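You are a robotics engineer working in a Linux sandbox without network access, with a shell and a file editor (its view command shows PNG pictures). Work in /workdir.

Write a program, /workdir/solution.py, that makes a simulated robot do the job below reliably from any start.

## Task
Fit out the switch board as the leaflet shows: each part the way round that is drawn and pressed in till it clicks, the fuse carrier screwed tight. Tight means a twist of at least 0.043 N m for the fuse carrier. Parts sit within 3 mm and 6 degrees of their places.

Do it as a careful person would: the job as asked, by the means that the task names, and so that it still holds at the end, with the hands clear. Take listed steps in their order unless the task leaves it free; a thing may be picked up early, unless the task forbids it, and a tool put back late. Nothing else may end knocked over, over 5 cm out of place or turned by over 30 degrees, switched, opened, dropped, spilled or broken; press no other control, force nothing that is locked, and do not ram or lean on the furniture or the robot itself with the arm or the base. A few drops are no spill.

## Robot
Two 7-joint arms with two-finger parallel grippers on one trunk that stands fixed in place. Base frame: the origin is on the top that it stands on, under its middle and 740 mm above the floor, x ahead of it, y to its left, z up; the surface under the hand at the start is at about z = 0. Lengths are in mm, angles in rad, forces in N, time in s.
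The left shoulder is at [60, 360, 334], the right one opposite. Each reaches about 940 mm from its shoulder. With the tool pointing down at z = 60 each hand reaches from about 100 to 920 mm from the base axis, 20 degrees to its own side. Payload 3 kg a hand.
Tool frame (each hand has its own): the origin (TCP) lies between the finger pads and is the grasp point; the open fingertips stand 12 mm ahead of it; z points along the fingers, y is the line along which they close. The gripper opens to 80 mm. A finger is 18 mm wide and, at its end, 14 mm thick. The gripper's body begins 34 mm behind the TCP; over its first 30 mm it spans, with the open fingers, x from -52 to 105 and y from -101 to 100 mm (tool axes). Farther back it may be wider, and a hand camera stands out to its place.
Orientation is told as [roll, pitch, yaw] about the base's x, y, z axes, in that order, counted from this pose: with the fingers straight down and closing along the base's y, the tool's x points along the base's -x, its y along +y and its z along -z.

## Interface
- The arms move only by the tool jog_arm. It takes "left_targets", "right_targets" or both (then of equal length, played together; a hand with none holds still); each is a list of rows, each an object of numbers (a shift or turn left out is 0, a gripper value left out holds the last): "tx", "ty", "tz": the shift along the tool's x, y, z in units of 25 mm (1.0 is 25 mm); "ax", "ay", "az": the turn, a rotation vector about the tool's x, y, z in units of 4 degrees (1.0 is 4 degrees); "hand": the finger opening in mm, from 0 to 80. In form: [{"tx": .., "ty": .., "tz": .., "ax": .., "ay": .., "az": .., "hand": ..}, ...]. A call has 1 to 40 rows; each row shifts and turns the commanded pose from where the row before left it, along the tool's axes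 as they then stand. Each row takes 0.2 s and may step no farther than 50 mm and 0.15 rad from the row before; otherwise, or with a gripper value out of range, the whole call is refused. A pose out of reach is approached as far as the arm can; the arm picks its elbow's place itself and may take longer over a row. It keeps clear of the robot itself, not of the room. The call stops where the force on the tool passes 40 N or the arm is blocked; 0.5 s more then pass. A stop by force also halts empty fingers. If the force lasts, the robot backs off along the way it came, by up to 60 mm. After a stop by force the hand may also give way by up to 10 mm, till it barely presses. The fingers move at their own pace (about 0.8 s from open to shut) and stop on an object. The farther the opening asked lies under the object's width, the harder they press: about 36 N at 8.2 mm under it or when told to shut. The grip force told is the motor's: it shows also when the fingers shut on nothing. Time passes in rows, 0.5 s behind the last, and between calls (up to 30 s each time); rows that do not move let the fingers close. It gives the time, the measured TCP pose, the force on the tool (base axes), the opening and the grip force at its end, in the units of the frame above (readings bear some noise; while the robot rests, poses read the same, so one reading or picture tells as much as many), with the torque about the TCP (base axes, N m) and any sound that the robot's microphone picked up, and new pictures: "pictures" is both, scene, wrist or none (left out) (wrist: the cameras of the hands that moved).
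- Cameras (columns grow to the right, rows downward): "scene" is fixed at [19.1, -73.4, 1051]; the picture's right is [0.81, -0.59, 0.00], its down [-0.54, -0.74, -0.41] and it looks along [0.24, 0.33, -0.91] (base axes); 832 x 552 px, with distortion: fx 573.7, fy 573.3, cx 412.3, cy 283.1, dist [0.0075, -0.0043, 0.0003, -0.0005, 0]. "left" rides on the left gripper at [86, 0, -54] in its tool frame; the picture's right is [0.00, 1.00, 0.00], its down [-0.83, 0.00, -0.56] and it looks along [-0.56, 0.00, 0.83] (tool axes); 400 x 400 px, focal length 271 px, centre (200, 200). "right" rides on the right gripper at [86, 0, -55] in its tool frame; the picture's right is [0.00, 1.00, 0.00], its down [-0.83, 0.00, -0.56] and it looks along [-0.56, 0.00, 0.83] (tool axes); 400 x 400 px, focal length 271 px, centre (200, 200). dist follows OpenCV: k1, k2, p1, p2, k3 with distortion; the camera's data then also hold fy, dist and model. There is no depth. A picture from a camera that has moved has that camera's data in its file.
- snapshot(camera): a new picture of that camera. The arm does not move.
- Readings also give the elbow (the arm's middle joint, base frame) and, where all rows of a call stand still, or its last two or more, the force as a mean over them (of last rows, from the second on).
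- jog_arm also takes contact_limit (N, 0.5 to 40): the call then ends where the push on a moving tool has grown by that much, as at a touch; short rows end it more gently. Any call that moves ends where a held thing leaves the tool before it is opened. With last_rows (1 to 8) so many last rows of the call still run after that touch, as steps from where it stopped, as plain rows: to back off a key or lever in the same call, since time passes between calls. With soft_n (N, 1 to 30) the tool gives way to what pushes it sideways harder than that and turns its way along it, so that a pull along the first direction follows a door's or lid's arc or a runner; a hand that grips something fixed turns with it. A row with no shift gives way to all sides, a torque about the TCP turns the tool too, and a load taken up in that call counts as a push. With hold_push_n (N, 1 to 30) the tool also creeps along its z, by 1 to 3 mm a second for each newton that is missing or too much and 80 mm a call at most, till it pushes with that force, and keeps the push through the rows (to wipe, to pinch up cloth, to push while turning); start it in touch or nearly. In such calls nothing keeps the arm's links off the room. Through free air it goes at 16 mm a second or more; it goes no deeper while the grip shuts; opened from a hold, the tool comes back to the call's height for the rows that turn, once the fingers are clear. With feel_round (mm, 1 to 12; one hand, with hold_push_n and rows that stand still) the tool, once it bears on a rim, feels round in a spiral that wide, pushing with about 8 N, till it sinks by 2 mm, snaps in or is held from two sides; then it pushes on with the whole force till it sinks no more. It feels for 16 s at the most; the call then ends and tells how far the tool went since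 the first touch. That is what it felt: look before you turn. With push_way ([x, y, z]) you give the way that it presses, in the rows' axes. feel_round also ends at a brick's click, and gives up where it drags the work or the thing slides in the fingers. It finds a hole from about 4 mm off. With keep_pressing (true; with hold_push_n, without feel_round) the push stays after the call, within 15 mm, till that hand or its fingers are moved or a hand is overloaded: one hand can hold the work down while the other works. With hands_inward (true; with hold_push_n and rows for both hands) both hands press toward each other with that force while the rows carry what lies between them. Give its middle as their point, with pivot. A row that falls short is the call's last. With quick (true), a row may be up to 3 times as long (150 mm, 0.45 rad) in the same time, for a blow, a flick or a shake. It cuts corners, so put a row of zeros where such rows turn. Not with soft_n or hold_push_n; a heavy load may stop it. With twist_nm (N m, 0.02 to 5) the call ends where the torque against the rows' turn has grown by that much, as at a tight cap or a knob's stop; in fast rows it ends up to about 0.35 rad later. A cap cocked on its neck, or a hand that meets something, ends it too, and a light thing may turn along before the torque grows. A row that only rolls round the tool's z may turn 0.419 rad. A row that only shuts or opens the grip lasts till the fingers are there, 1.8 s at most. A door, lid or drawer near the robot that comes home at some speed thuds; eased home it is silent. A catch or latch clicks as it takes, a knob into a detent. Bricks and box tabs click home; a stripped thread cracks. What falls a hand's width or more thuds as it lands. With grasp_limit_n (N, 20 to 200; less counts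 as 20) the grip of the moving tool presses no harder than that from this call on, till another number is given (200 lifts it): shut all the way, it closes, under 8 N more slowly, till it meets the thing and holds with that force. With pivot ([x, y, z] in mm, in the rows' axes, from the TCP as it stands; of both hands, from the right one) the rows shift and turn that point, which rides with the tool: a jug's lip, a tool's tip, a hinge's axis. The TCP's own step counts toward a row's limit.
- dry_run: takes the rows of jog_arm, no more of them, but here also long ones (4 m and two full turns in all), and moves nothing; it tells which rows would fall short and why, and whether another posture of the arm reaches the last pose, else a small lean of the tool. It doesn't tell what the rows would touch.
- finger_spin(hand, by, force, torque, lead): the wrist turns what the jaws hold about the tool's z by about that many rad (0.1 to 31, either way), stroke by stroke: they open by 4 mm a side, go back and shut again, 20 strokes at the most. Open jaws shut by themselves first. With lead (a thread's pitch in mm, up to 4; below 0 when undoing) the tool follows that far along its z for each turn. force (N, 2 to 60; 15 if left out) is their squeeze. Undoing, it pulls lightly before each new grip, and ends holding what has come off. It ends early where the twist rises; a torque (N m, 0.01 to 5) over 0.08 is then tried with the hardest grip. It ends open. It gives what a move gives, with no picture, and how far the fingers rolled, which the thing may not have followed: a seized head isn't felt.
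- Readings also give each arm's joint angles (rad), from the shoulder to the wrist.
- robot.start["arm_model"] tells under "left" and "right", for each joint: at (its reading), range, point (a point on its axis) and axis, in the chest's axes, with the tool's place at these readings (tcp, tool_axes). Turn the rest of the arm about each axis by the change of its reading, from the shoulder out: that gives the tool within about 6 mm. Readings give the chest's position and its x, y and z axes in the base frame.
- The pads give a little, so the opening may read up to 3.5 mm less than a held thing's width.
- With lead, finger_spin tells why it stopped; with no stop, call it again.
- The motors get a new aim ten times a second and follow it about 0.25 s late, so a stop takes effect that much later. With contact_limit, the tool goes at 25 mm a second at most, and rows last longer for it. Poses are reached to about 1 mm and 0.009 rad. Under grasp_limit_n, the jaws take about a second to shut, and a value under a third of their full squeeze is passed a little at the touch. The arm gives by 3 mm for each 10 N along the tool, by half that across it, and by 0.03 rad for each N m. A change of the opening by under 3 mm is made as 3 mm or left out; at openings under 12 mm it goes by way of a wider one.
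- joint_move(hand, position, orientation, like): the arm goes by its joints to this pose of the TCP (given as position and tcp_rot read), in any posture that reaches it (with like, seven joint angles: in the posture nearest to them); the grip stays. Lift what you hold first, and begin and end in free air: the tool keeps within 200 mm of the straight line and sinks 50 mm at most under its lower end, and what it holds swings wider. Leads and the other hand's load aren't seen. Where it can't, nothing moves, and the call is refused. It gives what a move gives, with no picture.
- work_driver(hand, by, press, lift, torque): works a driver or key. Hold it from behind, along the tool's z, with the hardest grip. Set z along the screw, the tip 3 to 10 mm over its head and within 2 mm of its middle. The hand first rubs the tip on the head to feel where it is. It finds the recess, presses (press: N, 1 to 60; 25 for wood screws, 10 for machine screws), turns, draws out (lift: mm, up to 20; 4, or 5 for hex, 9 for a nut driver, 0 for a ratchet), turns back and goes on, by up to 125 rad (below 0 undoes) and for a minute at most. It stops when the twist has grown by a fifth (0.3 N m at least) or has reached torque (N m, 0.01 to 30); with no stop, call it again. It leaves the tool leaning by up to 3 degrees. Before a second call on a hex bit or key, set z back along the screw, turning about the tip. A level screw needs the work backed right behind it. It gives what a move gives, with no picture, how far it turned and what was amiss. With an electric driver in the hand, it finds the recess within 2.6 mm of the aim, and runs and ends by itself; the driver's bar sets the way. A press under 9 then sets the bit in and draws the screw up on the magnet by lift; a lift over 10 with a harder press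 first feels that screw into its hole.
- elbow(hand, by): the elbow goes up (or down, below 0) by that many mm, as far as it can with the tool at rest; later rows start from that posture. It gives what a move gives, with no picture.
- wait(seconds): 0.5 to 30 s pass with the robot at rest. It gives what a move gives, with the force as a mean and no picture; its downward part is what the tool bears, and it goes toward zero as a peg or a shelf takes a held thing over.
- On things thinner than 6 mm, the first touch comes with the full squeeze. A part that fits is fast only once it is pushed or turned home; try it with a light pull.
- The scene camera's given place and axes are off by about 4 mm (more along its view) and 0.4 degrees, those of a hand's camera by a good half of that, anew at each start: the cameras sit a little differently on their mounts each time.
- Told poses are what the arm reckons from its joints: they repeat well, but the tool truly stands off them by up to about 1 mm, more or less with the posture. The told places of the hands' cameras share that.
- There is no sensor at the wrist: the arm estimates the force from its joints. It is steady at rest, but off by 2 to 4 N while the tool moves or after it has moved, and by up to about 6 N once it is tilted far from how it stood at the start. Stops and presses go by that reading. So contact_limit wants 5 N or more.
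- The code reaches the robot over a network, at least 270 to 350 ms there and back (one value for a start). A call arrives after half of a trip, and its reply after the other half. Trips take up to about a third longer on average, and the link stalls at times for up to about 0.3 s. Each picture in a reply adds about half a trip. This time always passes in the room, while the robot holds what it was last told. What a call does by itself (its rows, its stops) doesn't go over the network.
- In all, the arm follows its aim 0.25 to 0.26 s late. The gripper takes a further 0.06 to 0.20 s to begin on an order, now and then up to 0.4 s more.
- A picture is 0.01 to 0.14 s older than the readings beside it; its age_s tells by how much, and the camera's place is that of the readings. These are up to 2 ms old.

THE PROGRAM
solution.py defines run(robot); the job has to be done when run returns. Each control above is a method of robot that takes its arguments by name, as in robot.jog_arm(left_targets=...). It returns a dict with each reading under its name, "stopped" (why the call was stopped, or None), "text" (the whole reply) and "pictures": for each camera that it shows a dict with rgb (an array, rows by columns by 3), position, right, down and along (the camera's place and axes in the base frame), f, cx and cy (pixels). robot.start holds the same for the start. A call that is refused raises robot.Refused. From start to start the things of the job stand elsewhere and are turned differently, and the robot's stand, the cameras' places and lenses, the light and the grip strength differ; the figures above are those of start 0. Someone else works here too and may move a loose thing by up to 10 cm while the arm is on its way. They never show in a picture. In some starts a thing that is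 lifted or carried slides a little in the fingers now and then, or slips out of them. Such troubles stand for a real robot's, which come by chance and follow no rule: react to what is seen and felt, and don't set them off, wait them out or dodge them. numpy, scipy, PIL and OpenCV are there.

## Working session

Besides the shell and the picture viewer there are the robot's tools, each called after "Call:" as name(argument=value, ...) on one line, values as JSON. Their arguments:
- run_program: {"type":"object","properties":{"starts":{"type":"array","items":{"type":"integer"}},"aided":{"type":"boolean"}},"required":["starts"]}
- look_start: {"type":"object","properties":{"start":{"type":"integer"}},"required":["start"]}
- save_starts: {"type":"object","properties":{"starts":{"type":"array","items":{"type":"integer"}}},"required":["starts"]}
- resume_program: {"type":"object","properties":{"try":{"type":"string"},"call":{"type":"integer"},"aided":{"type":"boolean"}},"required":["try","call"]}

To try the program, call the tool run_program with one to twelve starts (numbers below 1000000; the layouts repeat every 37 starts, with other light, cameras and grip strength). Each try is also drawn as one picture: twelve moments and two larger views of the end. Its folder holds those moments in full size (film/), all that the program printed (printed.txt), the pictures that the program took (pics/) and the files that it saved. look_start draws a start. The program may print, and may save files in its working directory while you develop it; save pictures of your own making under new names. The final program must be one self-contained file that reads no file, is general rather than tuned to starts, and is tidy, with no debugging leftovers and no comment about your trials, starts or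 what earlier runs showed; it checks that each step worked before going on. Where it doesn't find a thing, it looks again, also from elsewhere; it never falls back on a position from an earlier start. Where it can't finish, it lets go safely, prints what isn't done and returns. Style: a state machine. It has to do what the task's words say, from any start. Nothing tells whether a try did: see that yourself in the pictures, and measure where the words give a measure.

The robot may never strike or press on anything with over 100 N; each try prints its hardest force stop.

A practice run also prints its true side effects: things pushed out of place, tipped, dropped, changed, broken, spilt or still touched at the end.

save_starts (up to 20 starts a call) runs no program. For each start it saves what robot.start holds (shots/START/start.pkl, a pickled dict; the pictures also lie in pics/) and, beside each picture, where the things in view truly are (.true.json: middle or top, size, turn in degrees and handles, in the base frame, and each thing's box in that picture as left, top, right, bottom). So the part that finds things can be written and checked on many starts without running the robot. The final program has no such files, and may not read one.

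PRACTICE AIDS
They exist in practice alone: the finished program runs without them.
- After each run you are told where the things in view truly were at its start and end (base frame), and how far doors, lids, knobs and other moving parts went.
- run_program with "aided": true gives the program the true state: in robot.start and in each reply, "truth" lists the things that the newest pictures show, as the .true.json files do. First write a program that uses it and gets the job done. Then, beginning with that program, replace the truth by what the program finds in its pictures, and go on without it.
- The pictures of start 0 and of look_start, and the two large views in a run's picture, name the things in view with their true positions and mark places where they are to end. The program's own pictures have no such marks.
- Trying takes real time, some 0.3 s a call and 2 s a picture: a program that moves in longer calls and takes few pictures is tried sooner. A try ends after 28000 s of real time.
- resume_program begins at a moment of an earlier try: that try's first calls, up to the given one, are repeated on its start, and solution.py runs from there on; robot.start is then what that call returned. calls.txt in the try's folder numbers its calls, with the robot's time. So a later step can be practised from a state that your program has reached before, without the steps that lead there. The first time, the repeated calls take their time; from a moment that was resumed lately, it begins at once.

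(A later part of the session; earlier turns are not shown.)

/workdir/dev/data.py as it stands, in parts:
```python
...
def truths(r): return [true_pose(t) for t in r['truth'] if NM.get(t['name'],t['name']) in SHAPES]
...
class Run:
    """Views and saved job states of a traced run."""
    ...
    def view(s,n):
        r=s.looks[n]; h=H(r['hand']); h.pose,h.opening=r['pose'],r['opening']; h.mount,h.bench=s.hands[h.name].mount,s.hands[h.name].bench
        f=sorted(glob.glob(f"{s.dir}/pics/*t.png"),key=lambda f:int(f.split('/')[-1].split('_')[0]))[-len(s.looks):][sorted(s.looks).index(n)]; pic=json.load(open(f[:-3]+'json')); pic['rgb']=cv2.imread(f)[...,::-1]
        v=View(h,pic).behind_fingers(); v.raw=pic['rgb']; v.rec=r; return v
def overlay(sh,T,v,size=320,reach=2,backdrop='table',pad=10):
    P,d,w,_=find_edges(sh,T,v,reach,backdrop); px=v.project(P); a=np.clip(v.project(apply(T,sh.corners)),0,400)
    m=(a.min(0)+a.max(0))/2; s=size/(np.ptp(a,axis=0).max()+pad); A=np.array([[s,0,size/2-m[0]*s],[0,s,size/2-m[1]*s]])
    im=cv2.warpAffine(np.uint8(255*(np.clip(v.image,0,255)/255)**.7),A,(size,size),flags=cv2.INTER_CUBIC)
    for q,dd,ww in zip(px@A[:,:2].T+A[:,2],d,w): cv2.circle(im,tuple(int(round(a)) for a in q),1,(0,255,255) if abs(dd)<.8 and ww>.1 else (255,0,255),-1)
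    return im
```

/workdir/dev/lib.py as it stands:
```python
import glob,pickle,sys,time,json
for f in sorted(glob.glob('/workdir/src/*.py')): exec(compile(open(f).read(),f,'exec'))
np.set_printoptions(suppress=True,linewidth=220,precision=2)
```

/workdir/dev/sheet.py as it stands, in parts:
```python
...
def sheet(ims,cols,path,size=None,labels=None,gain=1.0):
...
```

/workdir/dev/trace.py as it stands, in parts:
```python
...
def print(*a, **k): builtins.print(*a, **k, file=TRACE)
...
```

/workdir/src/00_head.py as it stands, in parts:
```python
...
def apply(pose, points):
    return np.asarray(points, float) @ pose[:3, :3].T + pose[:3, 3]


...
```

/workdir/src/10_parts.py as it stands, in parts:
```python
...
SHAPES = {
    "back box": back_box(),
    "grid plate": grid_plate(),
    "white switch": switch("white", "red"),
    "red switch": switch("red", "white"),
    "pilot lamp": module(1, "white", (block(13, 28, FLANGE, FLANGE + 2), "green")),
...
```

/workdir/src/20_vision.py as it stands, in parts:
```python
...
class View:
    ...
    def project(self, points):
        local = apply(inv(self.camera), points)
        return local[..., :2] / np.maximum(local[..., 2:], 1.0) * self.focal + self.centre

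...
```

```bash
cd /workdir && cat src/50_job.py; cat dev/trace.py dev/mk.py dev/data.py dev/lay.py dev/plan1.py dev/refuse.py dev/show.py dev/ed.py
```

```text
# ----------------------------------------------------------------------------
# The job
# ----------------------------------------------------------------------------

State = enum.Enum("State", "RISE SURVEY CHOOSE FETCH HAND_OVER SET_DOWN INSERT PRESS SCREW VERIFY "
                           "RECOVER LOOK_AROUND FINISH END")

TOURS = {"right": [(360, -230, 0), (360, 0, 0), (240, -10, 180), (330, -200, 180)],
         "left": [(360, 210, 0), (360, 440, 0), (360, 670, 0), (330, 700, 180), (370, 480, 180), (350, 240, 180),
                  (240, 130, 180)]}
PUSH = 29.0
TIGHTEN, THREAD = 0.06, 1.5
PATIENCE, CHORES = 14, 12


class Job:
    """The state machine. Each state is a method that gives the next state."""

    def __init__(self, robot):
        readings = dict(robot.start)
        chest = frame(*readings["chest axes"], readings["chest position"])
        arms = {name: Kinematics(readings["arm_model"][name], chest) for name in TOURS}
        self.room = Room([arm.shoulder for arm in arms.values()], readings["pictures"]["scene"]["position"])
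        self.hands = [Hand(name, arm, robot, readings, self.room) for name, arm in arms.items()]
        for hand, partner in zip(self.hands, self.hands[::-1]):
            hand.partner = partner
        self.planner = Planner(self.room, self.hands)
        self.way = self.seat = self.purpose = self.worker = self.setback = self.rest = None
        self.setbacks = self.chores = self.surveys = 0
        self.shortfall = 0.0

    def work(self):
        state = State.RISE
        while state is not State.END:
            try:
                state = getattr(self, state.name.lower())()
            except Setback as setback:
                print(f"{state.name}: {setback}")
                self.setbacks += 1
                self.setback = setback
                state = State.END if state is State.FINISH else State.RECOVER

    @property
    def step(self):
        return self.room.steps[0]

    @property
    def holder(self):
        return next((hand for hand in self.hands if hand.load is not None), None)

    @property
    def held(self):
        return [hand.load for hand in self.hands if hand.load is not None]

    def go(self, hand, posture, pose):
        """Takes a hand to a pose, with the other arm out of its way."""
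        self.worker = hand
        hand.partner.park()
        hand.travel(posture, pose)

    # Finding things

    def rise(self):
        for hand in self.hands:
            hand.slide(raised(hand.pose, 100), 40)
        return State.SURVEY

    def survey(self):
        views = []
        for hand in self.hands:
            own = []
            for x, y, heading in TOURS[hand.name]:
                poses = np.array([shift(x + dx, y, 245 + dz) @ turn(Z, (heading + 50 * self.surveys + yaw) * DEG) @ DOWN
                                  for dx, dz in ((0, 0), (-40, 0), (40, 0), (0, 50)) for yaw in (0, -25, 25)])
                costs, postures = hand.reach(poses[:, None], hand.balls(), wanted=20)
                best = (costs + np.arange(len(poses)) / 4).argmin()
                own += self.look_from(costs[best], hand, postures[best], poses[best])
            if hand.bench is None:
                calibrate(hand, own)
            views += own
        self.surveys += 1
        self.room.find_big_parts(views, self.held)
        if self.room.edge is None:
            self.room.chart_furniture(views)
        self.room.clutter = self.room.find_small_parts(views, self.held)
        return State.CHOOSE

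    def look_around(self):
        views, hands = [], [self.holder] if self.holder else self.hands
        for yaw in (0, 120, 240):
            side = turn(Z, (yaw + 50 * self.setbacks) * DEG)[:3, 0]
            views += self.look_from(*self.planner.viewpoint(hands, self.setback.place * (1, 1, 0), (190, 240), side))
        if views:
            self.room.find_big_parts(views, self.held)
            self.room.find_small_parts(views, self.held)
        return State.CHOOSE

    def look_from(self, cost, hand, posture, pose):
        """The picture from a pose, in a list that is empty if there is no way there."""
        try:
            if np.isfinite(cost):
                self.go(hand, posture, pose)
                return [hand.behind_load(hand.look())]
        except Setback as setback:
            if setback.place is not None:
                raise
        return []

    # Deciding

    def choose(self):
        room = self.room
        if not room.steps:
            return State.FINISH
        if room.base is None:
            raise Missing("the back box is not in sight")
        if self.holder:
            return self.purpose
        parts = [thing for thing in room.things if thing.kind == self.step.kind]
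        if not parts:
            raise Missing(f"no {self.step.kind} is in sight")
        self.way = room.done < 2 and self.chores < CHORES / 2 and self.planner.preparation() or self.planner.next_way(parts)
        if not self.way or self.chores > CHORES:
            raise Setback(f"neither hand can bring the {self.step.kind} to its seat", parts[0].middle)
        return State.FETCH

    # Handling

    def fetch(self):
        _, thing, hand, grip, width, posture, purpose, _ = self.way
        kind, planned = thing.kind, thing.pose @ inv(grip)
        self.go(hand, posture, approach(planned)[0])
        hand.set_fingers(min(width + SPARE, OPEN))
        hand.snags.append(posture)
        for distance in (HOVER / 3, 0.0):
            view = hand.look()
            if not thing.follow([view], 0.42):
                raise Setback(f"the {kind} is not where it was", thing.middle)
            if thing.pose[2, 2] > 0.9 and thing.pose[:3, 2] @ unit(view.eye - thing.middle) > 0.6:
                self.room.read_face(thing, view)
            goal = thing.pose @ inv(grip)
            if thing.kind != kind or gap(goal, planned) > 6 or norm(twist(goal, planned)[3:]) > 0.15:
                hand.snags.pop()
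                hand.slide(approach(planned)[0])
                return State.CHOOSE
            hand.ease(goal @ shift(z=-distance), f"the {kind}")
        hand.close_on(thing, width, width / 2 if purpose is State.SET_DOWN else 4.0)
        hand.snags.pop()
        self.room.things.remove(thing)
        self.rest, self.purpose = thing.pose, purpose
        hand.slide(approach(goal)[0])
        hand.check_load()
        return State.CHOOSE

    def hand_over(self):
        giver, taker, thing = self.holder, self.holder.partner, self.holder.load
        taking, width = taking_grip(thing.kind, giver.grip)
        cost, giving, posture, pose = self.planner.meeting(giver, thing.kind, giver.grip, taking)
        if not np.isfinite(cost):
            self.purpose = State.SET_DOWN
            raise Setback("the hands have no room to meet")
        self.go(giver, giving, pose @ inv(giver.grip))
        giver.measure_grip(giver.look())
        thing.pose = giver.pose @ giver.grip
        self.worker = taker
        taker.set_fingers(min(width + 18, OPEN))
        taker.travel(posture, approach(thing.pose @ inv(taking))[0])
        for distance in (HOVER / 3, 0.0):
            giver.check_load()
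            thing.pose, _ = fit(thing.shape, thing.pose, [taker.look()], (2, 1, 2, 0.01, 0.06, 0.01), giver.pose,
                                backdrop=None)
            taker.ease(thing.pose @ inv(taking) @ shift(z=-distance), f"the {thing.kind}")
        taker.close_on(thing, width)
        giver.let_go(22)
        giver.withdraw(HOVER)
        taker.check_load()
        taker.measure_grip(taker.look())
        self.rest = np.eye(4)
        fits = abs(taker.grip[1, 1]) > 0.9 or thing.kind == "fuse carrier"
        self.purpose = State.INSERT if fits and thing.kind == self.step.kind else State.SET_DOWN
        return State.CHOOSE

    def set_down(self):
        hand, thing = self.holder, self.holder.load
        poses, later = self.planner.destinations(thing, self.rest, self.way.spare)
        costs, postures = self.planner.grasp_costs(hand, thing, poses, [hand.grip] * len(poses), hand.opening)
        if not np.isfinite(costs + later).any():
            self.way = self.way._replace(spare=())
            raise Setback(f"there is no room to set the {thing.kind} down")
        best = (costs + later).argmin()
        self.go(hand, postures[best], approach(poses[best] @ inv(hand.grip))[0])
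        goal = poses[best] @ inv(hand.grip)
        if thing.kind in SMALL_PARTS and hand.measure_grip(hand.look()):
            goal = raised(goal, -apply(goal @ hand.grip, thing.shape.corners)[:, 2].min())
        hand.slide(goal @ shift(z=-3), 4.0, contact_limit=TOUCH)
        hand.check_load()
        hand.lower(6)
        self.room.things.append(hand.let_go())
        thing.pose = rested(thing.shape, poses[best], thing.middle)
        hand.withdraw(HOVER)
        self.chores += 1
        return State.CHOOSE

    # Fitting

    def aim(self, height):
        """The tool's pose that holds the part this high over its seat."""
        return self.room.base.pose @ self.seat @ shift(z=height) @ inv(self.worker.grip)

    def height(self):
        return twist(self.aim(0) @ self.worker.grip, self.worker.pose @ self.worker.grip)[2]

    def insert(self):
        hand, step, base = self.holder, self.step, self.room.base
        cost, posture, self.seat = self.planner.seating(hand, step, hand.grip)
        if not np.isfinite(cost):
            return State.SET_DOWN
        self.worker = hand
        planned = self.aim(HOVER)
        self.go(hand, posture, planned)
        hand.snags.append(posture)
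        for height in (step.depth + 15, step.depth + 2):
            view = hand.look()
            if not hand.measure_grip(view):
                self.purpose = State.SET_DOWN
                raise Setback(f"the {step.kind} sits badly in the fingers")
            hidden = step.kind == "grid plate" and gap(view.tool, planned) > 20
            if not hidden and not base.follow([hand.behind_load(view)], 0.5):
                raise Setback("the board is not where it was", base.middle)
            if hand.load.kind != step.kind or norm(twist(self.aim(HOVER), planned)[3:]) > 0.5:
                self.purpose = State.INSERT if hand.load.kind == step.kind else State.SET_DOWN
                hand.snags.pop()
                hand.slide(planned)
                return State.CHOOSE
            hand.ease(self.aim(height), "the seat")
        hand.snags.pop()
        hand.settle(self.aim(height))
        hand.sounds = ""
        hand.slide(self.aim(0), 3.0, contact_limit=TOUCH + 1)
        print("   entered", twist(hand.pose, self.aim(0)))
        if self.height() > step.depth - 5:
            hand.press(10, steps=4)
            print("   nudged", twist(hand.pose, self.aim(0)))
        if self.height() > step.depth - 4:
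            hand.jog([{}] * 3, hold_push_n=10.0, feel_round=3.5)
            print("   felt", twist(hand.pose, self.aim(0)))
        hand.check_load()
        if self.height() > step.depth - 4:
            raise Setback(f"the {step.kind} did not enter its seat")
        if step.kind == "fuse carrier":
            return State.SCREW
        hand.press(PUSH)
        self.shortfall = self.height()
        print("   pressed", twist(hand.pose, self.aim(0)), hand.sounds)
        hand.let_go(8)
        hand.withdraw(HOVER)
        return State.VERIFY

    def press(self):
        """Pushes a part home with the fingertips."""
        hand, kind = self.worker, self.step.kind
        top = SHAPES[kind].bulk[:, 2].max() if kind in SMALL_PARTS else 0.0
        aside = -12.0 if "switch" in kind else 0.0
        hand.set_fingers(14 if kind == "fan regulator" else 0)
        hand.grip = inv(hand.level(self.room.base.pose @ self.seat @ shift(0, aside, top + FINGERTIP))) @ self.room.base.pose @ self.seat
        hand.ease(self.aim(self.step.depth + 4), f"the {kind}")
        hand.sounds = ""
        hand.slide(self.aim(-3), 3.0, contact_limit=TOUCH)
        hand.press(PUSH + 3)
        self.shortfall = self.height()
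        print("   pressed again", self.shortfall, hand.sounds)
        hand.withdraw(HOVER)
        return State.VERIFY

    def screw(self):
        hand = self.worker
        for _ in range(3):
            reply = hand.call("finger_spin", hand=hand.name, by=12.0, force=15.0, torque=TIGHTEN, lead=THREAD)
            print("   spun", self.height(), reply["text"][:900])
        hand.load = None
        hand.withdraw(HOVER)
        hand.look()
        hand.sounds = "snap"
        return State.VERIFY

    def verify(self):
        hand, room = self.worker, self.room
        if not hand.snapped:
            self.setbacks += 1
            return State.PRESS if self.setbacks < PATIENCE else State.FINISH
        room.done += 1
        room.base.kind, room.base.shape = "board", board(STEPS[:room.done])
        if room.done == 1:
            room.base.pose = room.base.pose @ self.seat @ shift(z=-DECK)
            view = hand.look()
            room.base.follow([view], 0.5)
            room.base.pose = arrow_way(raised(room.base.pose, DECK), [view]) @ shift(z=-DECK)
        self.setbacks = self.chores = 0
        return State.CHOOSE

    # Trouble

    def recover(self):
        if self.setbacks > PATIENCE:
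            return State.FINISH
        hand = self.worker
        if hand is not None and hand.pose[2, 3] < 170:
            hand.withdraw(50)
        if isinstance(self.setback, Missing) or self.setbacks % 5 == 0 and not self.holder:
            return State.SURVEY
        return State.CHOOSE if self.setback.place is None else State.LOOK_AROUND

    def finish(self):
        for step in self.room.steps:
            print(f"Not done: the {step.kind} is not fitted.")
        if self.holder:
            hand = self.holder
            try:
                self.set_down()
            except Setback:
                hand.lower(hand.pose[2, 3])
                hand.set_fingers(min(hand.opening + 10, OPEN))
                hand.load = None
                hand.withdraw(HOVER)
        for hand in self.hands:
            hand.park()
        return State.END


def run(robot):
    Job(robot).work()


# ---- development tracing ----
import pickle, io, base64, zlib, time, traceback
np.set_printoptions(suppress=True, linewidth=200, precision=2)
G = globals()
class _P(pickle.Pickler):
    def persistent_id(s, o):
        if isinstance(o, _R): return 'robot'
        if isinstance(o, State): return 'state ' + o.name
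        if isinstance(o, type) and G.get(o.__name__) is o: return 'cls ' + o.__name__
        if isinstance(o, Shape):
            for k, v in SHAPES.items():
                if v is o: return 'shape ' + k
        if isinstance(o, dict) and 'rgb' in o: return 'none'
class _U(pickle.Unpickler):
    robot = None
    def persistent_load(s, p):
        a, _, b = p.partition(' ')
        return {'robot': lambda: s.robot, 'state': lambda: State[b], 'cls': lambda: G[b], 'shape': lambda: SHAPES[b], 'none': lambda: None}[a]()
def dumps(o):
    f = io.BytesIO(); _P(f).dump(o); return zlib.compress(f.getvalue())
def loads(b, robot=None):
    u = _U(io.BytesIO(zlib.decompress(b))); u.robot = robot; return u.load()
class _R:
    def __init__(s, robot): s.r, s.n, s.start, s.Refused, s.truth, s.state, s.looks, s.saves, s.clock = robot, 0, robot.start, robot.Refused, None, '', [], {}, 0
    def __getattr__(s, name):
        def call(**kw):
            r = getattr(s.r, name)(**kw)
            s.n += 1
            s.truth = r.get('truth'); s.clock = r.get('clock', s.clock)
            if name == 'joint_move' and abs(np.array(r[kw['hand'] + '_joint angles']) - kw['like']).max() > 0.25: print('   #%d POSTURE' % s.n, np.array(kw['like']), r[kw['hand'] + '_joint angles'])
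            if name != 'snapshot':
                odd = {k: v for k, v in r.items() if 'joints allow' not in k and not k.startswith('stopped') and k not in ('text', 'stops so far', 'pictures', 'truth', 'clock', 'stopped') and not k.startswith(('left_', 'right_', 'chest', 'stopped in'))}
                if odd or r.get('stopped') or 'hold_push_n' in kw or name not in ('jog_arm', 'joint_move'):
                    h = kw.get('hand') or ('left' if 'left_targets' in kw else 'right')
                    print('   #%d' % s.n, name, str(r.get('stopped'))[:90], odd, 'F', r.get(h + '_force'), 'w', r.get(h + '_gripper_width'))
            return r
        return call
import builtins
TRACE = io.StringIO()
def print(*a, **k): builtins.print(*a, **k, file=TRACE)
def true_near(robot, p):
    T = [t for t in robot.truth or [] if norm(np.array(t['centre']) - p) < 25]
    return [(t['name'], (np.array(t['centre']) - p).round(1).tolist(), t['yaw'], t.get('tilt')) for t in T]
def install(job, R):
    look, follow, grip = Hand.look, Thing.follow, Hand.measure_grip
    def _look(h):
        v = look(h)
        R.looks.append(dict(n=R.n, hand=h.name, state=R.state, pose=h.pose, opening=h.opening, mount=h.mount, bench=h.bench, truth=R.truth,
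                            load=h.load and h.load.kind, grip=h.grip, step=job.room.steps and job.room.steps[0].kind, done=job.room.done))
        return v
    def _follow(t, views, *a, **k):
        p = t.pose; n0 = len(FITS); ok = follow(t, views, *a, **k); d = twist(p, t.pose)
        if R.state in ('FETCH', 'INSERT', 'VERIFY', 'PRESS') or not ok: print('   #%d follow' % R.n, t.kind, ok, np.array(FITS[n0:]), (t.pose - p)[:3, 3], '%.1f' % (norm(d[3:]) / DEG), true_near(R, t.middle) if VERBOSE else '')
        return ok
    def _grip(h, *a, **k):
        p = h.grip; n0 = len(FITS); r = grip(h, *a, **k); d = twist(np.eye(4), h.grip @ inv(p))
        print('   #%d grip' % R.n, np.array(FITS[n0:] if len(FITS) - n0 < 4 else [FITS[n0], max(FITS[n0:]), FITS[-1]]), (h.grip - p)[:3, 3], d[3:] / DEG)
        return r
    f0, t0 = G['fit'], G['tell_apart']
    def _fit(*a, **k):
        r = f0(*a, **k); FITS.append(r[1]); return r
    def _tell(*a, **k):
        r = t0(*a, **k); FITS.append(-max(x[1] for x in r.values())); return r
    G['fit'], G['tell_apart'] = _fit, _tell
    Hand.look, Thing.follow, Hand.measure_grip = _look, _follow, _grip
    for st in State:
        if st is State.END: continue
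        def wrap(fn, st=st):
            def go(self):
                R.state = st.name; R.saves[R.n, st.name] = dumps(self); c = time.process_time(); n0 = len(FITS)
                if st is not State.CHOOSE: print('#%d %.0fs %s %s' % (R.n, R.clock, st.name, self.step.kind if self.room.steps else ''))
                if STOP and (st.name, self.room.done) == STOP: return State.END
                out = fn(self)
                if st is State.CHOOSE and out is State.FETCH:
                    w = self.way; print('   way %.1f' % w.cost, w.thing.kind, w.thing.middle.round(), w.hand.name, w.purpose.name, 'tilt %.0f' % (np.arccos(min(1, -(w.thing.pose @ inv(w.grip))[2, 2])) / DEG), 'w', w.width, 'cpu %.1f' % (time.process_time() - c))
                if st is State.HAND_OVER: print('   fits', np.array(FITS[n0:]))
                if st in (State.SURVEY, State.LOOK_AROUND):
                    print('   things', '; '.join('%s%s %d,%d' % (t.kind, '!' if t.sure else '', *t.middle[:2]) for t in self.room.things), 'clutter', len(self.room.clutter))
                return out
            return go
        setattr(Job, st.name.lower(), wrap(getattr(Job, st.name.lower())))
FITS, VERBOSE = [], True
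def Job_fresh(job, R): return [Hand(h.name, h.arm, R, h.readings, job.room).parked for h in job.hands]
def run(robot):
    R = _R(robot)
    if RESUME:
        R.n, first, blob = RESUME
        job = loads(base64.b64decode(blob), R); job.hands[0].readings.update(robot.start)
        for h, f in zip(job.hands, Job_fresh(job, R)): h.parked = f
    else:
        job, first = Job(R), 'RISE'
    install(job, R)
    if first != 'RISE': Job.rise = lambda self: State[first]
    try:
        HOOK(job, R) if HOOK else job.work()
    except Exception:
        traceback.print_exc(); print(traceback.format_exc()[-900:])
    finally:
        R.saves[R.n, 'LAST'] = dumps(job)
        pickle.dump((R.looks, R.saves), open('log.pkl', 'wb'))
        print('END #%d %.0fs fitted %d cpu %.0f' % (R.n, R.clock, job.room.done, time.process_time()))
        open('trace.txt', 'w').write(TRACE.getvalue()); builtins.print(TRACE.getvalue().splitlines()[-1])
"""mk.py [stop=STATE,n] [resume=run,call,STATE] [hook=file]"""
import sys,glob,pickle,base64
a=dict(x.split('=') for x in sys.argv[1:])
s=''.join(open(f).read() for f in sorted(glob.glob('/workdir/src/*.py')))+open('/workdir/dev/trace.py').read()
stop=a.get('stop'); s+='STOP = %r\n'%((stop.split(',')[0],int(stop.split(',')[1])) if stop else None,)
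res=None
if 'resume' in a:
    run,n,st=a['resume'].split(','); saves=pickle.load(open(glob.glob(f'/workdir/runs/{run}*/log.pkl')[0],'rb'))[1]
    res=(int(n),st,base64.b64encode(saves[int(n),st]).decode())
s+='RESUME = %r\nHOOK = None\n'%(res,)
if 'hook' in a: s+=open(a['hook']).read()
open('/workdir/solution.py','w').write(s); compile(s,'solution.py','exec')
import pickle,sys; sys.path.insert(0,'dev')
from sheet import *
exec(open('dev/lib.py').read())
exec(open('dev/trace.py').read().split('import builtins')[0])
NM={'socket module':'socket','regulator knob':'knob','wooden back box':'back box'}
def true_pose(t):
    n=NM.get(t['name'],t['name']); sh=SHAPES[n]
    return n,shift(*t['centre'])@turn(Z,t['yaw']*DEG)@turn(Y,-t['tilt']*DEG)@shift(*-sh.middle)
def truths(r): return [true_pose(t) for t in r['truth'] if NM.get(t['name'],t['name']) in SHAPES]
np.set_printoptions(precision=2,suppress=True,linewidth=220)
class H:
    def __init__(s,name): s.name=name; s.mount=np.eye(4); s.bench=np.array([4.4,.25,-.28])
class Run:
    """Views and saved job states of a traced run."""
    def __init__(s,name):
        s.dir=glob.glob(f'runs/{name}*')[0]; looks,s.saves=pickle.load(open(s.dir+'/log.pkl','rb')); s.looks={r['n']:r for r in looks}
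        last=s.job(max(s.saves)[0]); s.hands={h.name:h for h in last.hands}
    def job(s,n,state=None): return loads(s.saves[max(k for k in s.saves if k[0]<=n and state in (None,k[1]))])
    def view(s,n):
        r=s.looks[n]; h=H(r['hand']); h.pose,h.opening=r['pose'],r['opening']; h.mount,h.bench=s.hands[h.name].mount,s.hands[h.name].bench
        f=sorted(glob.glob(f"{s.dir}/pics/*t.png"),key=lambda f:int(f.split('/')[-1].split('_')[0]))[-len(s.looks):][sorted(s.looks).index(n)]; pic=json.load(open(f[:-3]+'json')); pic['rgb']=cv2.imread(f)[...,::-1]
        v=View(h,pic).behind_fingers(); v.raw=pic['rgb']; v.rec=r; return v
def overlay(sh,T,v,size=320,reach=2,backdrop='table',pad=10):
    P,d,w,_=find_edges(sh,T,v,reach,backdrop); px=v.project(P); a=np.clip(v.project(apply(T,sh.corners)),0,400)
    m=(a.min(0)+a.max(0))/2; s=size/(np.ptp(a,axis=0).max()+pad); A=np.array([[s,0,size/2-m[0]*s],[0,s,size/2-m[1]*s]])
    im=cv2.warpAffine(np.uint8(255*(np.clip(v.image,0,255)/255)**.7),A,(size,size),flags=cv2.INTER_CUBIC)
    for q,dd,ww in zip(px@A[:,:2].T+A[:,2],d,w): cv2.circle(im,tuple(int(round(a)) for a in q),1,(0,255,255) if abs(dd)<.8 and ww>.1 else (255,0,255),-1)
    return im
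exec(open('dev/data.py').read())
class Fake:
    Refused=RuntimeError
    def __init__(s,start): s.start=start
def layout(s):
    T={}
    for f in glob.glob(f'shots/{s}/pics/*.true.json'):
        d=json.load(open(f)); d=d if isinstance(d,list) else d.get('things',d)
        for t in d: T[(t['name'],tuple(round(x) for x in t['centre']))]=t
    job=Job(Fake(pickle.load(open(f'shots/{s}/start.pkl','rb')))); room=job.room; room.leaflets=[]
    for t in T.values():
        t.setdefault('tilt',0)
        if NM.get(t['name'],t['name']) in SHAPES and abs(t['centre'][2])<30:
            n,p=true_pose(t); room.things.append(Thing(n,rested(SHAPES[n],p,t['centre'])))
        elif abs(t['centre'][2]-133)<3: room.leaflets.append(leaflet(shift(*t['centre'][:2])@turn(Z,(t['yaw']+90)*DEG)@shift(-97)))
    ys=[t.middle[1]+(110 if t.kind in BIG_PARTS else 45) for t in room.things]
    room.edge=max(max(ys),545); room.neighbour=Obstacle.between((0,room.edge+85,0),(725,2000,115))
    room.base=next(t for t in room.things if t.kind=='back box')
    for h in job.hands: put(h,h.parked)
    return job
def put(h,q):
    P=h.arm.tool_poses(q[None])[0]; h.readings[h.name+'_joint angles']=q; h.readings[h.name+'_position']=P[:3,3]; h.readings[h.name+'_tcp_rot']=Rotation.from_matrix((P@DOWN)[:3,:3]).as_euler('xyz')
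exec(open('dev/lay.py').read())
for s in map(int,sys.argv[1:]):
    job=layout(s); room=job.room; P=job.planner; out=[]; t0=time.time(); n=0
    while room.steps and n<30:
        step=room.steps[0]; parts=[t for t in room.things if t.kind==step.kind]
        if parts:
            way=P.preparation() if room.done<2 else NO_WAY; tag='P' if way else ''
            way=way or P.next_way(parts); th=way.thing or parts[0]
            txt='%s%s%s%s %.1f'%(tag,'B'*bool(way.spare),th.kind.split()[-1][:4],tuple(th.middle[:2].round().astype(int).tolist()),way.cost)
            if way and way.purpose is State.SET_DOWN:
                poses,later=P.destinations(th,th.pose,way.spare); c,_=P.grasp_costs(way.hand,th,poses,[way.grip]*len(poses),way.width)
                th.pose=poses[(c+later).argmin()]; n+=1
                out.append(txt+('>%d,%d'%tuple(th.middle[:2]) if th is room.base else '')); continue
            room.things.remove(th)
            if way.cost>3.5: out.append(txt+'!!'*(not way))
        room.done+=1; room.base.kind='board'; room.base.shape=board(STEPS[:room.done])
    print(s,' '.join(out).replace(', ',','),'%.0fs'%(time.time()-t0),flush=True)
"""replays a saved state up to the first joint_move that was refused and shows the clearances on that leg"""
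exec(open('dev/lay.py').read())
class Stop(Exception): pass
def parts(h,a,b):
    q=a+(b-a)*np.linspace(0,1,40)[:,None]; arm=h.arm; L=arm.balls(q); r=arm.ball_radius; hb=h.balls(); H=placed(arm.tool_poses(q),hb)
    o=h.partner.arm; OL=o.balls(h.partner.joints[None])[0]; B=h.room.body
    def m(D): i=np.unravel_index(D.argmin(),D.shape); return '%.0f@%s'%(D.min(),','.join(map(str,i)))
    own=[0,1,2] +([3,4,5] if h.arm is None else [])
    s='mast L %s H %s'%(m(B[2].distance(L)-r),m(B[2].distance(H)-hb[:,3]))
    for k in (3,6): s+=' | foot%d L %s H %s'%(k,m(B[k].distance(L[:,5:])-r[5:]),m(B[k].distance(H)-hb[:,3]))
    s+=' | own LL %s HL %s'%(m(norm(L[:,:5,None]-L[:,None,9:])-r[:5,None]-r[9:]),m(norm(L[:,:5,None]-H[:,None])-r[:5,None]-hb[:,3]))
    s+=' | other %s'%m(norm(L[:,:,None]-OL)-r[:,None]-r)
    P=arm.tool_poses(q)[:,:3,3]; line=P[0]+(P[-1]-P[0])*np.linspace(0,1,40)[:,None]
    return s+' | dev %.0f sink %.0f'%(norm(P-line).max(),min(P[0,2],P[-1,2])-P[:,2].min())
def replay(R,n,state,upto):
    job=R.job(n,state); cnt=[n]
    class Rob:
        Refused=KeyError
        def joint_move(s,hand,position,orientation,like):
            h=[x for x in job.hands if x.name==hand][0]; cnt[0]+=1
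            if cnt[0]>upto or V: print(cnt[0],hand,h.joints,'->',np.array(like),h.pose[:3,3].round(),np.round(position),'\n    ',parts(h,h.joints,np.array(like)))
            if cnt[0]>upto: raise Stop
            put(h,np.array(like)); return {'stopped':None}
        def __getattr__(s,k): raise Stop
    for h in job.hands: h.robot=Rob()
    try: getattr(job,state.lower())()
    except Stop: pass
    except Setback as e: print(e)
V=0
if __name__=='__main__':
    R=Run(sys.argv[1])
    for a in sys.argv[2:]:
        upto=int(a); k=max(k for k in R.saves if k[0]<=upto and k[1] not in('RECOVER','CHOOSE','LAST') and (k[0]<upto or (upto,'RECOVER') not in R.saves or True))
        ks=[k for k in R.saves if k[0]<=upto and k[1] not in('RECOVER','CHOOSE','LAST')]; k=max(ks); print(k); replay(R,*k,upto)
"""show.py run [from [to]] : condensed trace; -v for all lines"""
import sys,glob,re
v='-v' in sys.argv; a=[x for x in sys.argv[1:] if x!='-v']
lo=int(a[1]) if len(a)>1 else 0; hi=int(a[2]) if len(a)>2 else 1e9
for f in sorted(glob.glob(f'/workdir/runs/{a[0]}*/printed.txt')):
    print('==',f.split('/')[-2]); n=0; out=[]; seq=[]; f=f.replace('printed','trace') if glob.glob(f.replace('printed','trace')) else f
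    for l in open(f):
        l=l.rstrip(); m=re.match(r'\s*#(\d+)',l); n=int(m[1]) if m else n
        if not lo<=n<=hi: continue
        if v: out.append(re.sub(r' +',' ',re.sub(r'\[\(.*','',l))[:190]); continue
        m=re.match(r'#\d+ \d+s (\w+) ?(.*)',l)
        if m: seq.append(m[1][0]+m[1][1].lower()+(':'+m[2].split()[-1][:4] if m[1]=='VERIFY' and m[2] else '')); continue
        odd=not l.startswith(' ') or 'POSTURE' in l or 'passed its limit' in l or ('False' in l and 'follow' in l) or 'out of reach' in l or 'felt' in l or ('pressed' in l and 'snap' not in l) or 'left the' in l or 'NOTE' in l
        if odd:
            if seq: out.append('  '+' '.join(seq)); seq=[]
            out.append('#%d '%n+re.sub(r' +',' ',re.sub(r'\[\(.*','',l))[:170])
    if seq: out.append('  '+' '.join(seq))
    print('\n'.join(out))
def sub(path, old, new, count=1):
    path='/workdir/src/'+[f for f in __import__('os').listdir('/workdir/src') if f.startswith(path)][0] if '/' not in path else path
    s=open(path).read(); assert old in s,(path,old); open(path,'w').write(s.replace(old,new,count))
def cut(path, start, end, new):
    """replace from start (inclusive) to end (exclusive)"""
    path='/workdir/src/'+[f for f in __import__('os').listdir('/workdir/src') if f.startswith(path)][0]
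    s=open(path).read(); i=s.index(start); j=s.index(end,i+1) if end else len(s); open(path,'w').write(s[:i]+new+s[j:])
```

View /workdir/start0/pics/000_scene.png

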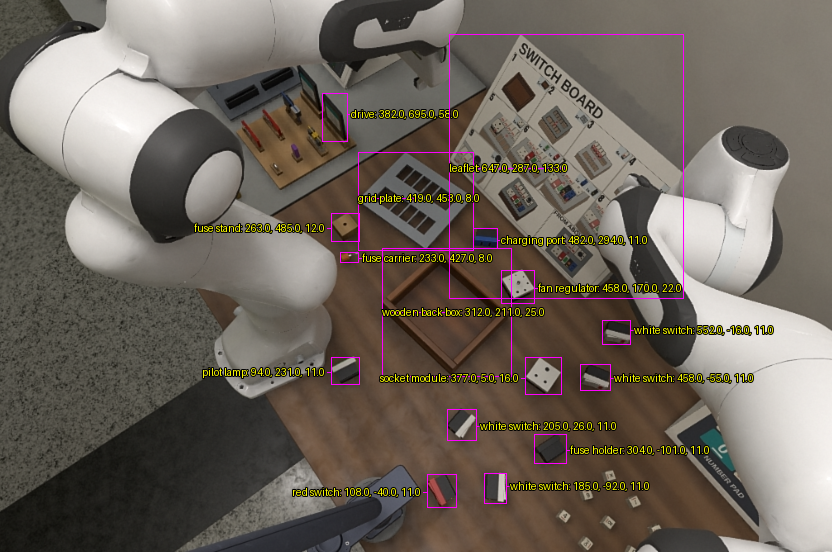

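```bash
cd /workdir && ls runs | tail -20; python3 dev/show.py 017_start8 380 -v | head -150; cat dev/sheet.py; cat dev/h3.py
```

```text
007_start1
008_start1
009_start0
009_start11
009_start15
009_start2
009_start5
009_start6
010_start0
011_start0
012_start0
013_start0
014_start0
015_start0
016_start15
017_start21
017_start8
018_start21
019_start21
020_start21
== 017_start8
#381 682s VERIFY red switch
 way 0.7 pilot lamp [ 71. -122. 10.] left HAND_OVER tilt 0 w 40.0 cpu 0.0
#381 682s FETCH pilot lamp
 #386 follow pilot lamp True [ 0.66 -0.85] [ 0.28 -1.35 -0.13] 0.1 
 #388 follow pilot lamp True [ 0.59 -0.77] [0.01 0.11 0.05] 0.1 
#391 703s HAND_OVER pilot lamp
 #393 grip [0.65] [-0.91 0.06 -0.08] [-0.22 0.09 0.02]
 #403 grip [ 0.71 -0.27] [-0.44 0.22 0.47] [ 0.17 0.45 -0.1 ]
 fits [ 0.65 0.85 0.86 0.71 -0.27]
#403 724s INSERT pilot lamp
 #407 grip [ 0.65 -0.64] [-0.24 -0.37 -0.18] [-0.12 -0.84 0.09]
 #407 follow board True [0.69] [ 1.37 -0.33 0.2 ] 0.1 
 #409 grip [ 0.59 -0.63] [0.58 0.52 0.3 ] [0.19 1. 0.01]
 #409 follow board True [0.6] [-0.16 -0.52 -0.06] 0.1 
 #413 jog_arm stopped in row 7 (right hand): the force on the tool changed by as much as was asked; the {} F [0.6, -0.6, 0.2] w 45.2
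 entered [ 0.42 -0.32 10.57 0. 0. -0. ]
 #420 jog_arm None {'heard': 'snap'} F [-1.2, -1.7, 15.6] w 45.2
 pressed [ 1.45 -0.53 -0.02 -0.01 -0. 0. ] snap
#423 757s VERIFY pilot lamp
 way 2.0 fuse holder [284. -41. 11.] left SET_DOWN tilt 24 w 36.0 cpu 1.1
#423 757s FETCH fuse holder
 #428 follow fuse holder True [ 0.79 -0.87] [ 0.17 -0.52 -0.04] 0.1 
 #430 follow fuse holder True [ 0.83 -0.77] [ 0.15 0.35 -0.1 ] 0.1 
#433 780s SET_DOWN fuse holder
 #435 grip [0.93] [-0.27 -0.87 0.74] [ 0.02 -0.31 -0. ]
 #437 jog_arm stopped in row 4 (left hand): the force on the tool changed by as much as was asked; the c {} F [3.2, 1.8, -0.3] w 31.6
 way 0.2 fuse holder [320. -82. 11.] left HAND_OVER tilt 0 w 40.0 cpu 0.0
#439 791s FETCH fuse holder
 #443 follow fuse holder True [ 0.8 -0.87] [ 0.31 -0.58 -0.19] 0.3 
 #445 follow fuse holder True [ 0.81 -0.84] [ 0.12 -0.07 -0.39] 0.3 
#448 807s HAND_OVER fuse holder
HAND_OVER: the left arm refused a move: it found no way there; nothing moved
#448 807s RECOVER fuse holder
#449 809s HAND_OVER fuse holder
HAND_OVER: the left arm refused a move: it found no way there; nothing moved
#449 809s RECOVER fuse holder
#450 811s HAND_OVER fuse holder
 #453 grip [1.] [-1.13 -0.36 0.13] [ 0.05 -0.16 0.08]
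 #463 grip [ 0.96 -0.49] [ 0.02 -0.06 0.07] [-0.23 -0.29 -0.01]
 fits [ 1. 0.75 0.86 0.96 -0.49]
#463 834s INSERT fuse holder
INSERT: the left arm has no free way
#463 834s RECOVER fuse holder
#463 834s INSERT fuse holder
 #468 grip [ 0.7 -0.68] [-0.09 -0.03 0.08] [-0.13 0.52 -0.05]
 #468 follow board True [0.67] [ 0.45 0.92 -0.12] 0.0 
 #470 grip [ 0.8 -0.68] [-0.21 0.02 0.16] [ 0.02 0.53 -0.09]
 #470 follow board True [0.57] [-0.08 0.19 0.07] 0.1 
 #472 jog_arm stopped in row 5 (right hand): the force on the tool changed by as much as was asked; the {} F [1.0, -1.9, 1.0] w 45.5
 entered [ 0.48 -0.06 17.72 0. -0. 0. ]
 nudged [ 0.29 0.12 12.02 -0.01 -0. 0. ]
 #486 jog_arm None {'heard': 'snap'} F [-0.8, -2.8, 20.4] w 45.5
 pressed [ 0.28 0.37 0.32 -0. -0. 0.01] snap
#489 877s VERIFY fuse holder
 way 2.0 charging port [187. 48. 11.] right SET_DOWN tilt 16 w 36.0 cpu 1.1
#489 877s FETCH charging port
 #494 follow charging port True [ 0.89 -0.84] [ 1.19 -0.97 -0.07] 0.1 
 #496 follow charging port True [ 0.72 -0.81] [-0.05 0.09 -0.12] 0.6 
#499 895s SET_DOWN charging port
 #503 grip [0.8] [-0.34 0.07 0.93] [-0.2 -0.79 0.29]
 #505 jog_arm stopped in row 5 (right hand): the force on the tool changed by as much as was asked; the {} F [-1.5, -0.5, 1.8] w 31.6
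 way 0.3 charging port [431. -61. 11.] left HAND_OVER tilt 0 w 40.0 cpu 0.1
#507 911s FETCH charging port
 #512 follow charging port True [ 0.89 -0.83] [-1.82 -0.06 -0.29] 0.7 
 #514 follow charging port True [ 0.78 -0.84] [-0.05 0.2 -0.47] 0.1 
#517 929s HAND_OVER charging port
 #520 POSTURE [-0.9 1.14 1.3 2.49 -1.38 0.29 -0.16] [-1.101, 0.599, 1.108, 2.334, -1.435, 0.363, 0.201]
 #520 joint_move stopped (left hand): the force on the tool passed its limit at 40 N (the readings are from {} F [1.9, 0.2, -2.8] w 40.0
HAND_OVER: the left arm was stopped: stopped (left hand): the force on the tool passed its limit at 40 N (the readings are from after the stop); the commanded pose is now the measured one
#520 939s RECOVER charging port
#521 940s LOOK_AROUND charging port
 things board 359,112; fuse stand 263,385; knob 200,229; fuse carrier 240,283 clutter 14
#528 954s HAND_OVER charging port
 #531 grip [0.79] [-0.87 0.11 0.67] [-0.07 -0.04 -0.02]
 #541 grip [ 0.77 -0.39] [ 0.35 -0.02 -0.62] [ 0.2 0.15 -0.16]
 fits [ 0.79 0.79 0.7 0.77 -0.39]
#541 979s INSERT charging port
 #546 grip [ 0.66 -0.71] [-0.04 -0.11 0.36] [-0.33 0.09 0.06]
 #546 follow board True [0.68] [0.34 0.03 0.17] 0.2 
 #548 grip [ 0.63 -0.64] [-0.28 0.28 -0. ] [-0.07 -0. 0. ]
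 #548 follow board True [0.57] [-0.13 -0.11 -0.24] 0.1 
 #550 jog_arm stopped in row 9 (right hand): the force on the tool changed by as much as was asked; the {} F [-0.8, -0.6, 0.0] w 45.2
 entered [ 0.78 -0.33 6.43 0. 0. -0. ]
 #558 jog_arm None {'heard': 'snap'} F [-3.4, -4.6, 25.2] w 45.2
 pressed [ 0.19 -0.07 0.73 0.01 0. -0. ] snap
#561 1011s VERIFY charging port
 way 2.8 fuse carrier [240. 284. 8.] right HAND_OVER tilt 0 w 16.0 cpu 0.1
#561 1011s FETCH fuse carrier
FETCH: the right arm refused a move: it found no way there; nothing moved
#562 1013s RECOVER fuse carrier
 way 2.8 fuse carrier [240. 284. 8.] right HAND_OVER tilt 0 w 16.0 cpu 0.1
#563 1015s FETCH fuse carrier
FETCH: the right arm refused a move: it found no way there; nothing moved
#564 1016s RECOVER fuse carrier
 way 3.2 fuse carrier [240. 284. 8.] right HAND_OVER tilt 0 w 16.0 cpu 0.1
#564 1016s FETCH fuse carrier
FETCH: the right arm refused a move: it found no way there; nothing moved
#567 1025s RECOVER fuse carrier
 way 2.0 fuse carrier [240. 284. 8.] right SET_DOWN tilt 16 w 16.0 cpu 1.0
#568 1027s FETCH fuse carrier
 #574 follow fuse carrier True [ 0.48 -0.63] [ 0.55 -0.82 -0.01] 0.1 
 #576 follow fuse carrier False [ 0.51 -0.3 ] [0. 0. 0.] 0.0 
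FETCH: the fuse carrier is not where it was
#576 1040s RECOVER fuse carrier
#577 1042s LOOK_AROUND fuse carrier
 things board 359,112; fuse stand 264,385; knob 201,229; fuse carrier 240,283 clutter 14
 way 2.1 fuse carrier [241. 284. 8.] right SET_DOWN tilt 8 w 36.0 cpu 1.0
#586 1056s FETCH fuse carrier
 #590 follow fuse carrier True [ 0.56 -0.44] [-0.65 -0.44 0.01] 0.5 
 #592 follow fuse carrier False [ 0.27 -0.25] [0. 0. 0.] 0.0 
FETCH: the fuse carrier is not where it was
#592 1067s RECOVER fuse carrier
#593 1069s SURVEY fuse carrier
 things board 359,110; fuse stand 263,385; knob 200,229; fuse carrier 240,283 clutter 13
 way 2.4 fuse carrier [240. 284. 8.] right SET_DOWN tilt 16 w 16.0 cpu 1.0
#621 1124s FETCH fuse carrier
 #627 follow fuse carrier True [ 0.51 -0.64] [ 0.49 -0.93 -0.03] 3.0 
 #629 follow fuse carrier False [ 0.46 -0.31] [0. 0. 0.] 0.0 
FETCH: the fuse carrier is not where it was
#629 1149s RECOVER fuse carrier
#630 1151s LOOK_AROUND fuse carrier
 things board 359,110; fuse stand 264,384; knob 201,229; fuse carrier 240,283 clutter 13
 way 2.2 fuse carrier [241. 284. 8.] right SET_DOWN tilt 8 w 16.0 cpu 1.0
#639 1166s FETCH fuse carrier
 #643 follow fuse carrier True [ 0.51 -0.43] [-0.03 -1.1 -0.03] 0.8 
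 #645 follow fuse carrier False [ 0.39 -0.17] [0. 0. 0.] 0.0 
FETCH: the fuse carrier is not where it was
#645 1178s RECOVER fuse carrier
#646 1180s LOOK_AROUND fuse carrier
 things board 359,110; fuse stand 264,385; knob 201,230; fuse carrier 240,284 clutter 13
 way 2.3 fuse carrier [240. 284. 8.] right SET_DOWN tilt 8 w 36.0 cpu 1.0
#656 1194s FETCH fuse carrier
 #660 follow fuse carrier False [ 0.45 -0.36] [0. 0. 0.] 0.0 
FETCH: the fuse carrier is not where it was
#660 1202s RECOVER fuse carrier
#661 1204s LOOK_AROUND fuse carrier
 things board 360,109; fuse stand 263,385; knob 201,230; fuse carrier 240,284 clutter 13
 way 2.4 fuse carrier [240. 284. 8.] right SET_DOWN tilt 0 w 36.0 cpu 1.0
#674 1226s FETCH fuse carrier
 #678 follow fuse carrier False [ 0.42 -0.49] [0. 0. 0.] 0.0 
FETCH: the fuse carrier is not where it was
#678 1234s RECOVER fuse carrier
#679 1237s LOOK_AROUND fuse carrier
 things board 360,109; fuse stand 264,384; knob 201,230; fuse carrier 240,284 clutter 13
 way 2.6 fuse carrier [241. 284. 9.] right SET_DOWN tilt 8 w 36.0 cpu 1.1
#689 1252s FETCH fuse carrier
 #694 follow fuse carrier True [ 0.52 -0.46] [-0.23 -0.63 -0.03] 1.3 
 #696 follow fuse carrier False [ 0.33 -0.25] [0. 0. 0.] 0.0 
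FETCH: the fuse carrier is not where it was
import cv2,numpy as np
def sheet(ims,cols,path,size=None,labels=None,gain=1.0):
    out=[]
    for k,i in enumerate(ims):
        i=np.clip(i[...,::-1].astype(np.float32)*gain,0,255).astype(np.uint8)
        if size: i=cv2.resize(i,(size,size) if np.isscalar(size) else size,interpolation=cv2.INTER_CUBIC)
        i=np.ascontiguousarray(i)
        if labels: cv2.putText(i,str(labels[k]),(3,14),0,0.45,(0,255,255),1)
        out.append(i)
    while len(out)%cols: out.append(np.zeros_like(out[0]))
    cv2.imwrite(path,np.vstack([np.hstack(out[r:r+cols]) for r in range(0,len(out),cols)]))
def HOOK(job,R):
    job.rise(); job.survey(); rng=np.random.default_rng(1); rec=[]
    def mv(h,q,tag=''):
        a=h.joints; P=h.arm.tool_poses(q[None])[0]
        try:
            r=h.call('joint_move',hand=h.name,position=P[:3,3].tolist(),orientation=Rotation.from_matrix((P@DOWN)[:3,:3]).as_euler('xyz').tolist(),like=q.tolist()); res=r['stopped'] or 'ok'
        except R.Refused as e: res='refused'
        rec.append((h.name,a,q,h.partner.joints,h.joints,res,tag)); return res
    A=np.array
    legs=[(A([1.06,.23,-.01,2.35,0,.56,1.58]),A([1.69,.3,-.89,2.34,1.72,.69,-2.16])),(A([1.06,.23,-.01,2.35,0,.56,1.58]),A([-.16,.37,1.05,2.34,1.43,.22,-2.16]))]
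    h=[x for x in job.hands if x.name=='left'][0]; h.partner.park()
    def known(tag):
        for a,b in legs:
            if abs(h.joints-a).max()<4 and h.leg_is_free(h.joints,a) and mv(h,a,tag+' back')=='refused':
                c=h.joints
                for f in (.25,.5,.75,1): mv(h,c+(a-c)*f,tag+' back part')
            h.travel(a)
            if mv(h,b,tag)=='refused':
                for f in (.25,.5,.75,1):
                    if mv(h,a+(b-a)*f,tag+' part')!='ok': break
    th=[t for t in job.room.things if t.kind=='white switch' and t.middle[0]>440 and t.middle[1]>-100][0]
    job.way=[w for w in job.planner.pickups(th) if w.hand is h][:1] or None
    if not job.way:
        g,w=side_grip(th.kind,th.pose); c,q=job.planner.grasp_costs(h,th,[th.pose],[g],w); job.way=[Way(0,th,h,g,w,q[0],State.SET_DOWN)]
    job.way=job.way[0]; job.fetch(); print('load',h.load); n=0
    try: known('load')
    except Setback as e: print(e)
    while n<70:
        x,y=rng.uniform(200,480),rng.uniform(-200,420); tilt=rng.choice([0,0,0,-25,25,45,-45])
        P=shift(x,y,rng.uniform(85,200))@turn(Z,rng.uniform(0,7))@DOWN@turn(Y,tilt*DEG)
        c,q=h.reach([[P]],h.balls(),wanted=25)
        if not c[0]<2.5 or not h.leg_is_free(h.joints,q[0]): continue
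        n+=1; a=h.joints
        if mv(h,q[0])=='refused':
            for f in (.25,.5,.75,1):
                if mv(h,a+(q[0]-a)*f,'part')!='ok': break
    pickle.dump(rec,open('moves.pkl','wb'))
```

```bash
cd /workdir && cat > /tmp/c1.py <<'EOF'
exec(open('dev/data.py').read())
R=Run('017_start8')
ims=[];lab=[]
for n in (574,576,590,592,627,629,643,645):
    v=R.view(n); t=[p for k,p in truths(v.rec) if k=='fuse carrier']
    T=t[0]; sh=SHAPES['fuse carrier']
    a=v.project(apply(T,sh.corners)); m=(a.min(0)+a.max(0))/2; size=300; s=size/(np.ptp(a,axis=0).max()+25); A=np.array([[s,0,size/2-m[0]*s],[0,s,size/2-m[1]*s]])
    ims.append(cv2.warpAffine(np.uint8(255*(v.raw/255)**.7),A,(size,size),flags=cv2.INTER_CUBIC)); lab.append(n)
    ims.append(overlay(sh,T,v,size=300,pad=25)); lab.append('')
print([t for t in v.rec['truth'] if 'carrier' in t['name']])
sheet(ims,4,'/tmp/a.png',labels=lab)
EOF
python3 /tmp/c1.py
```

```text
[{'name': 'fuse carrier', 'centre': [240.0, 283.0, 8.0], 'size': [16.0, 16.0, 35.0], 'yaw': 91.0, 'tilt': 90, 'foot_top_z': [0.0, 16.0]}]
```

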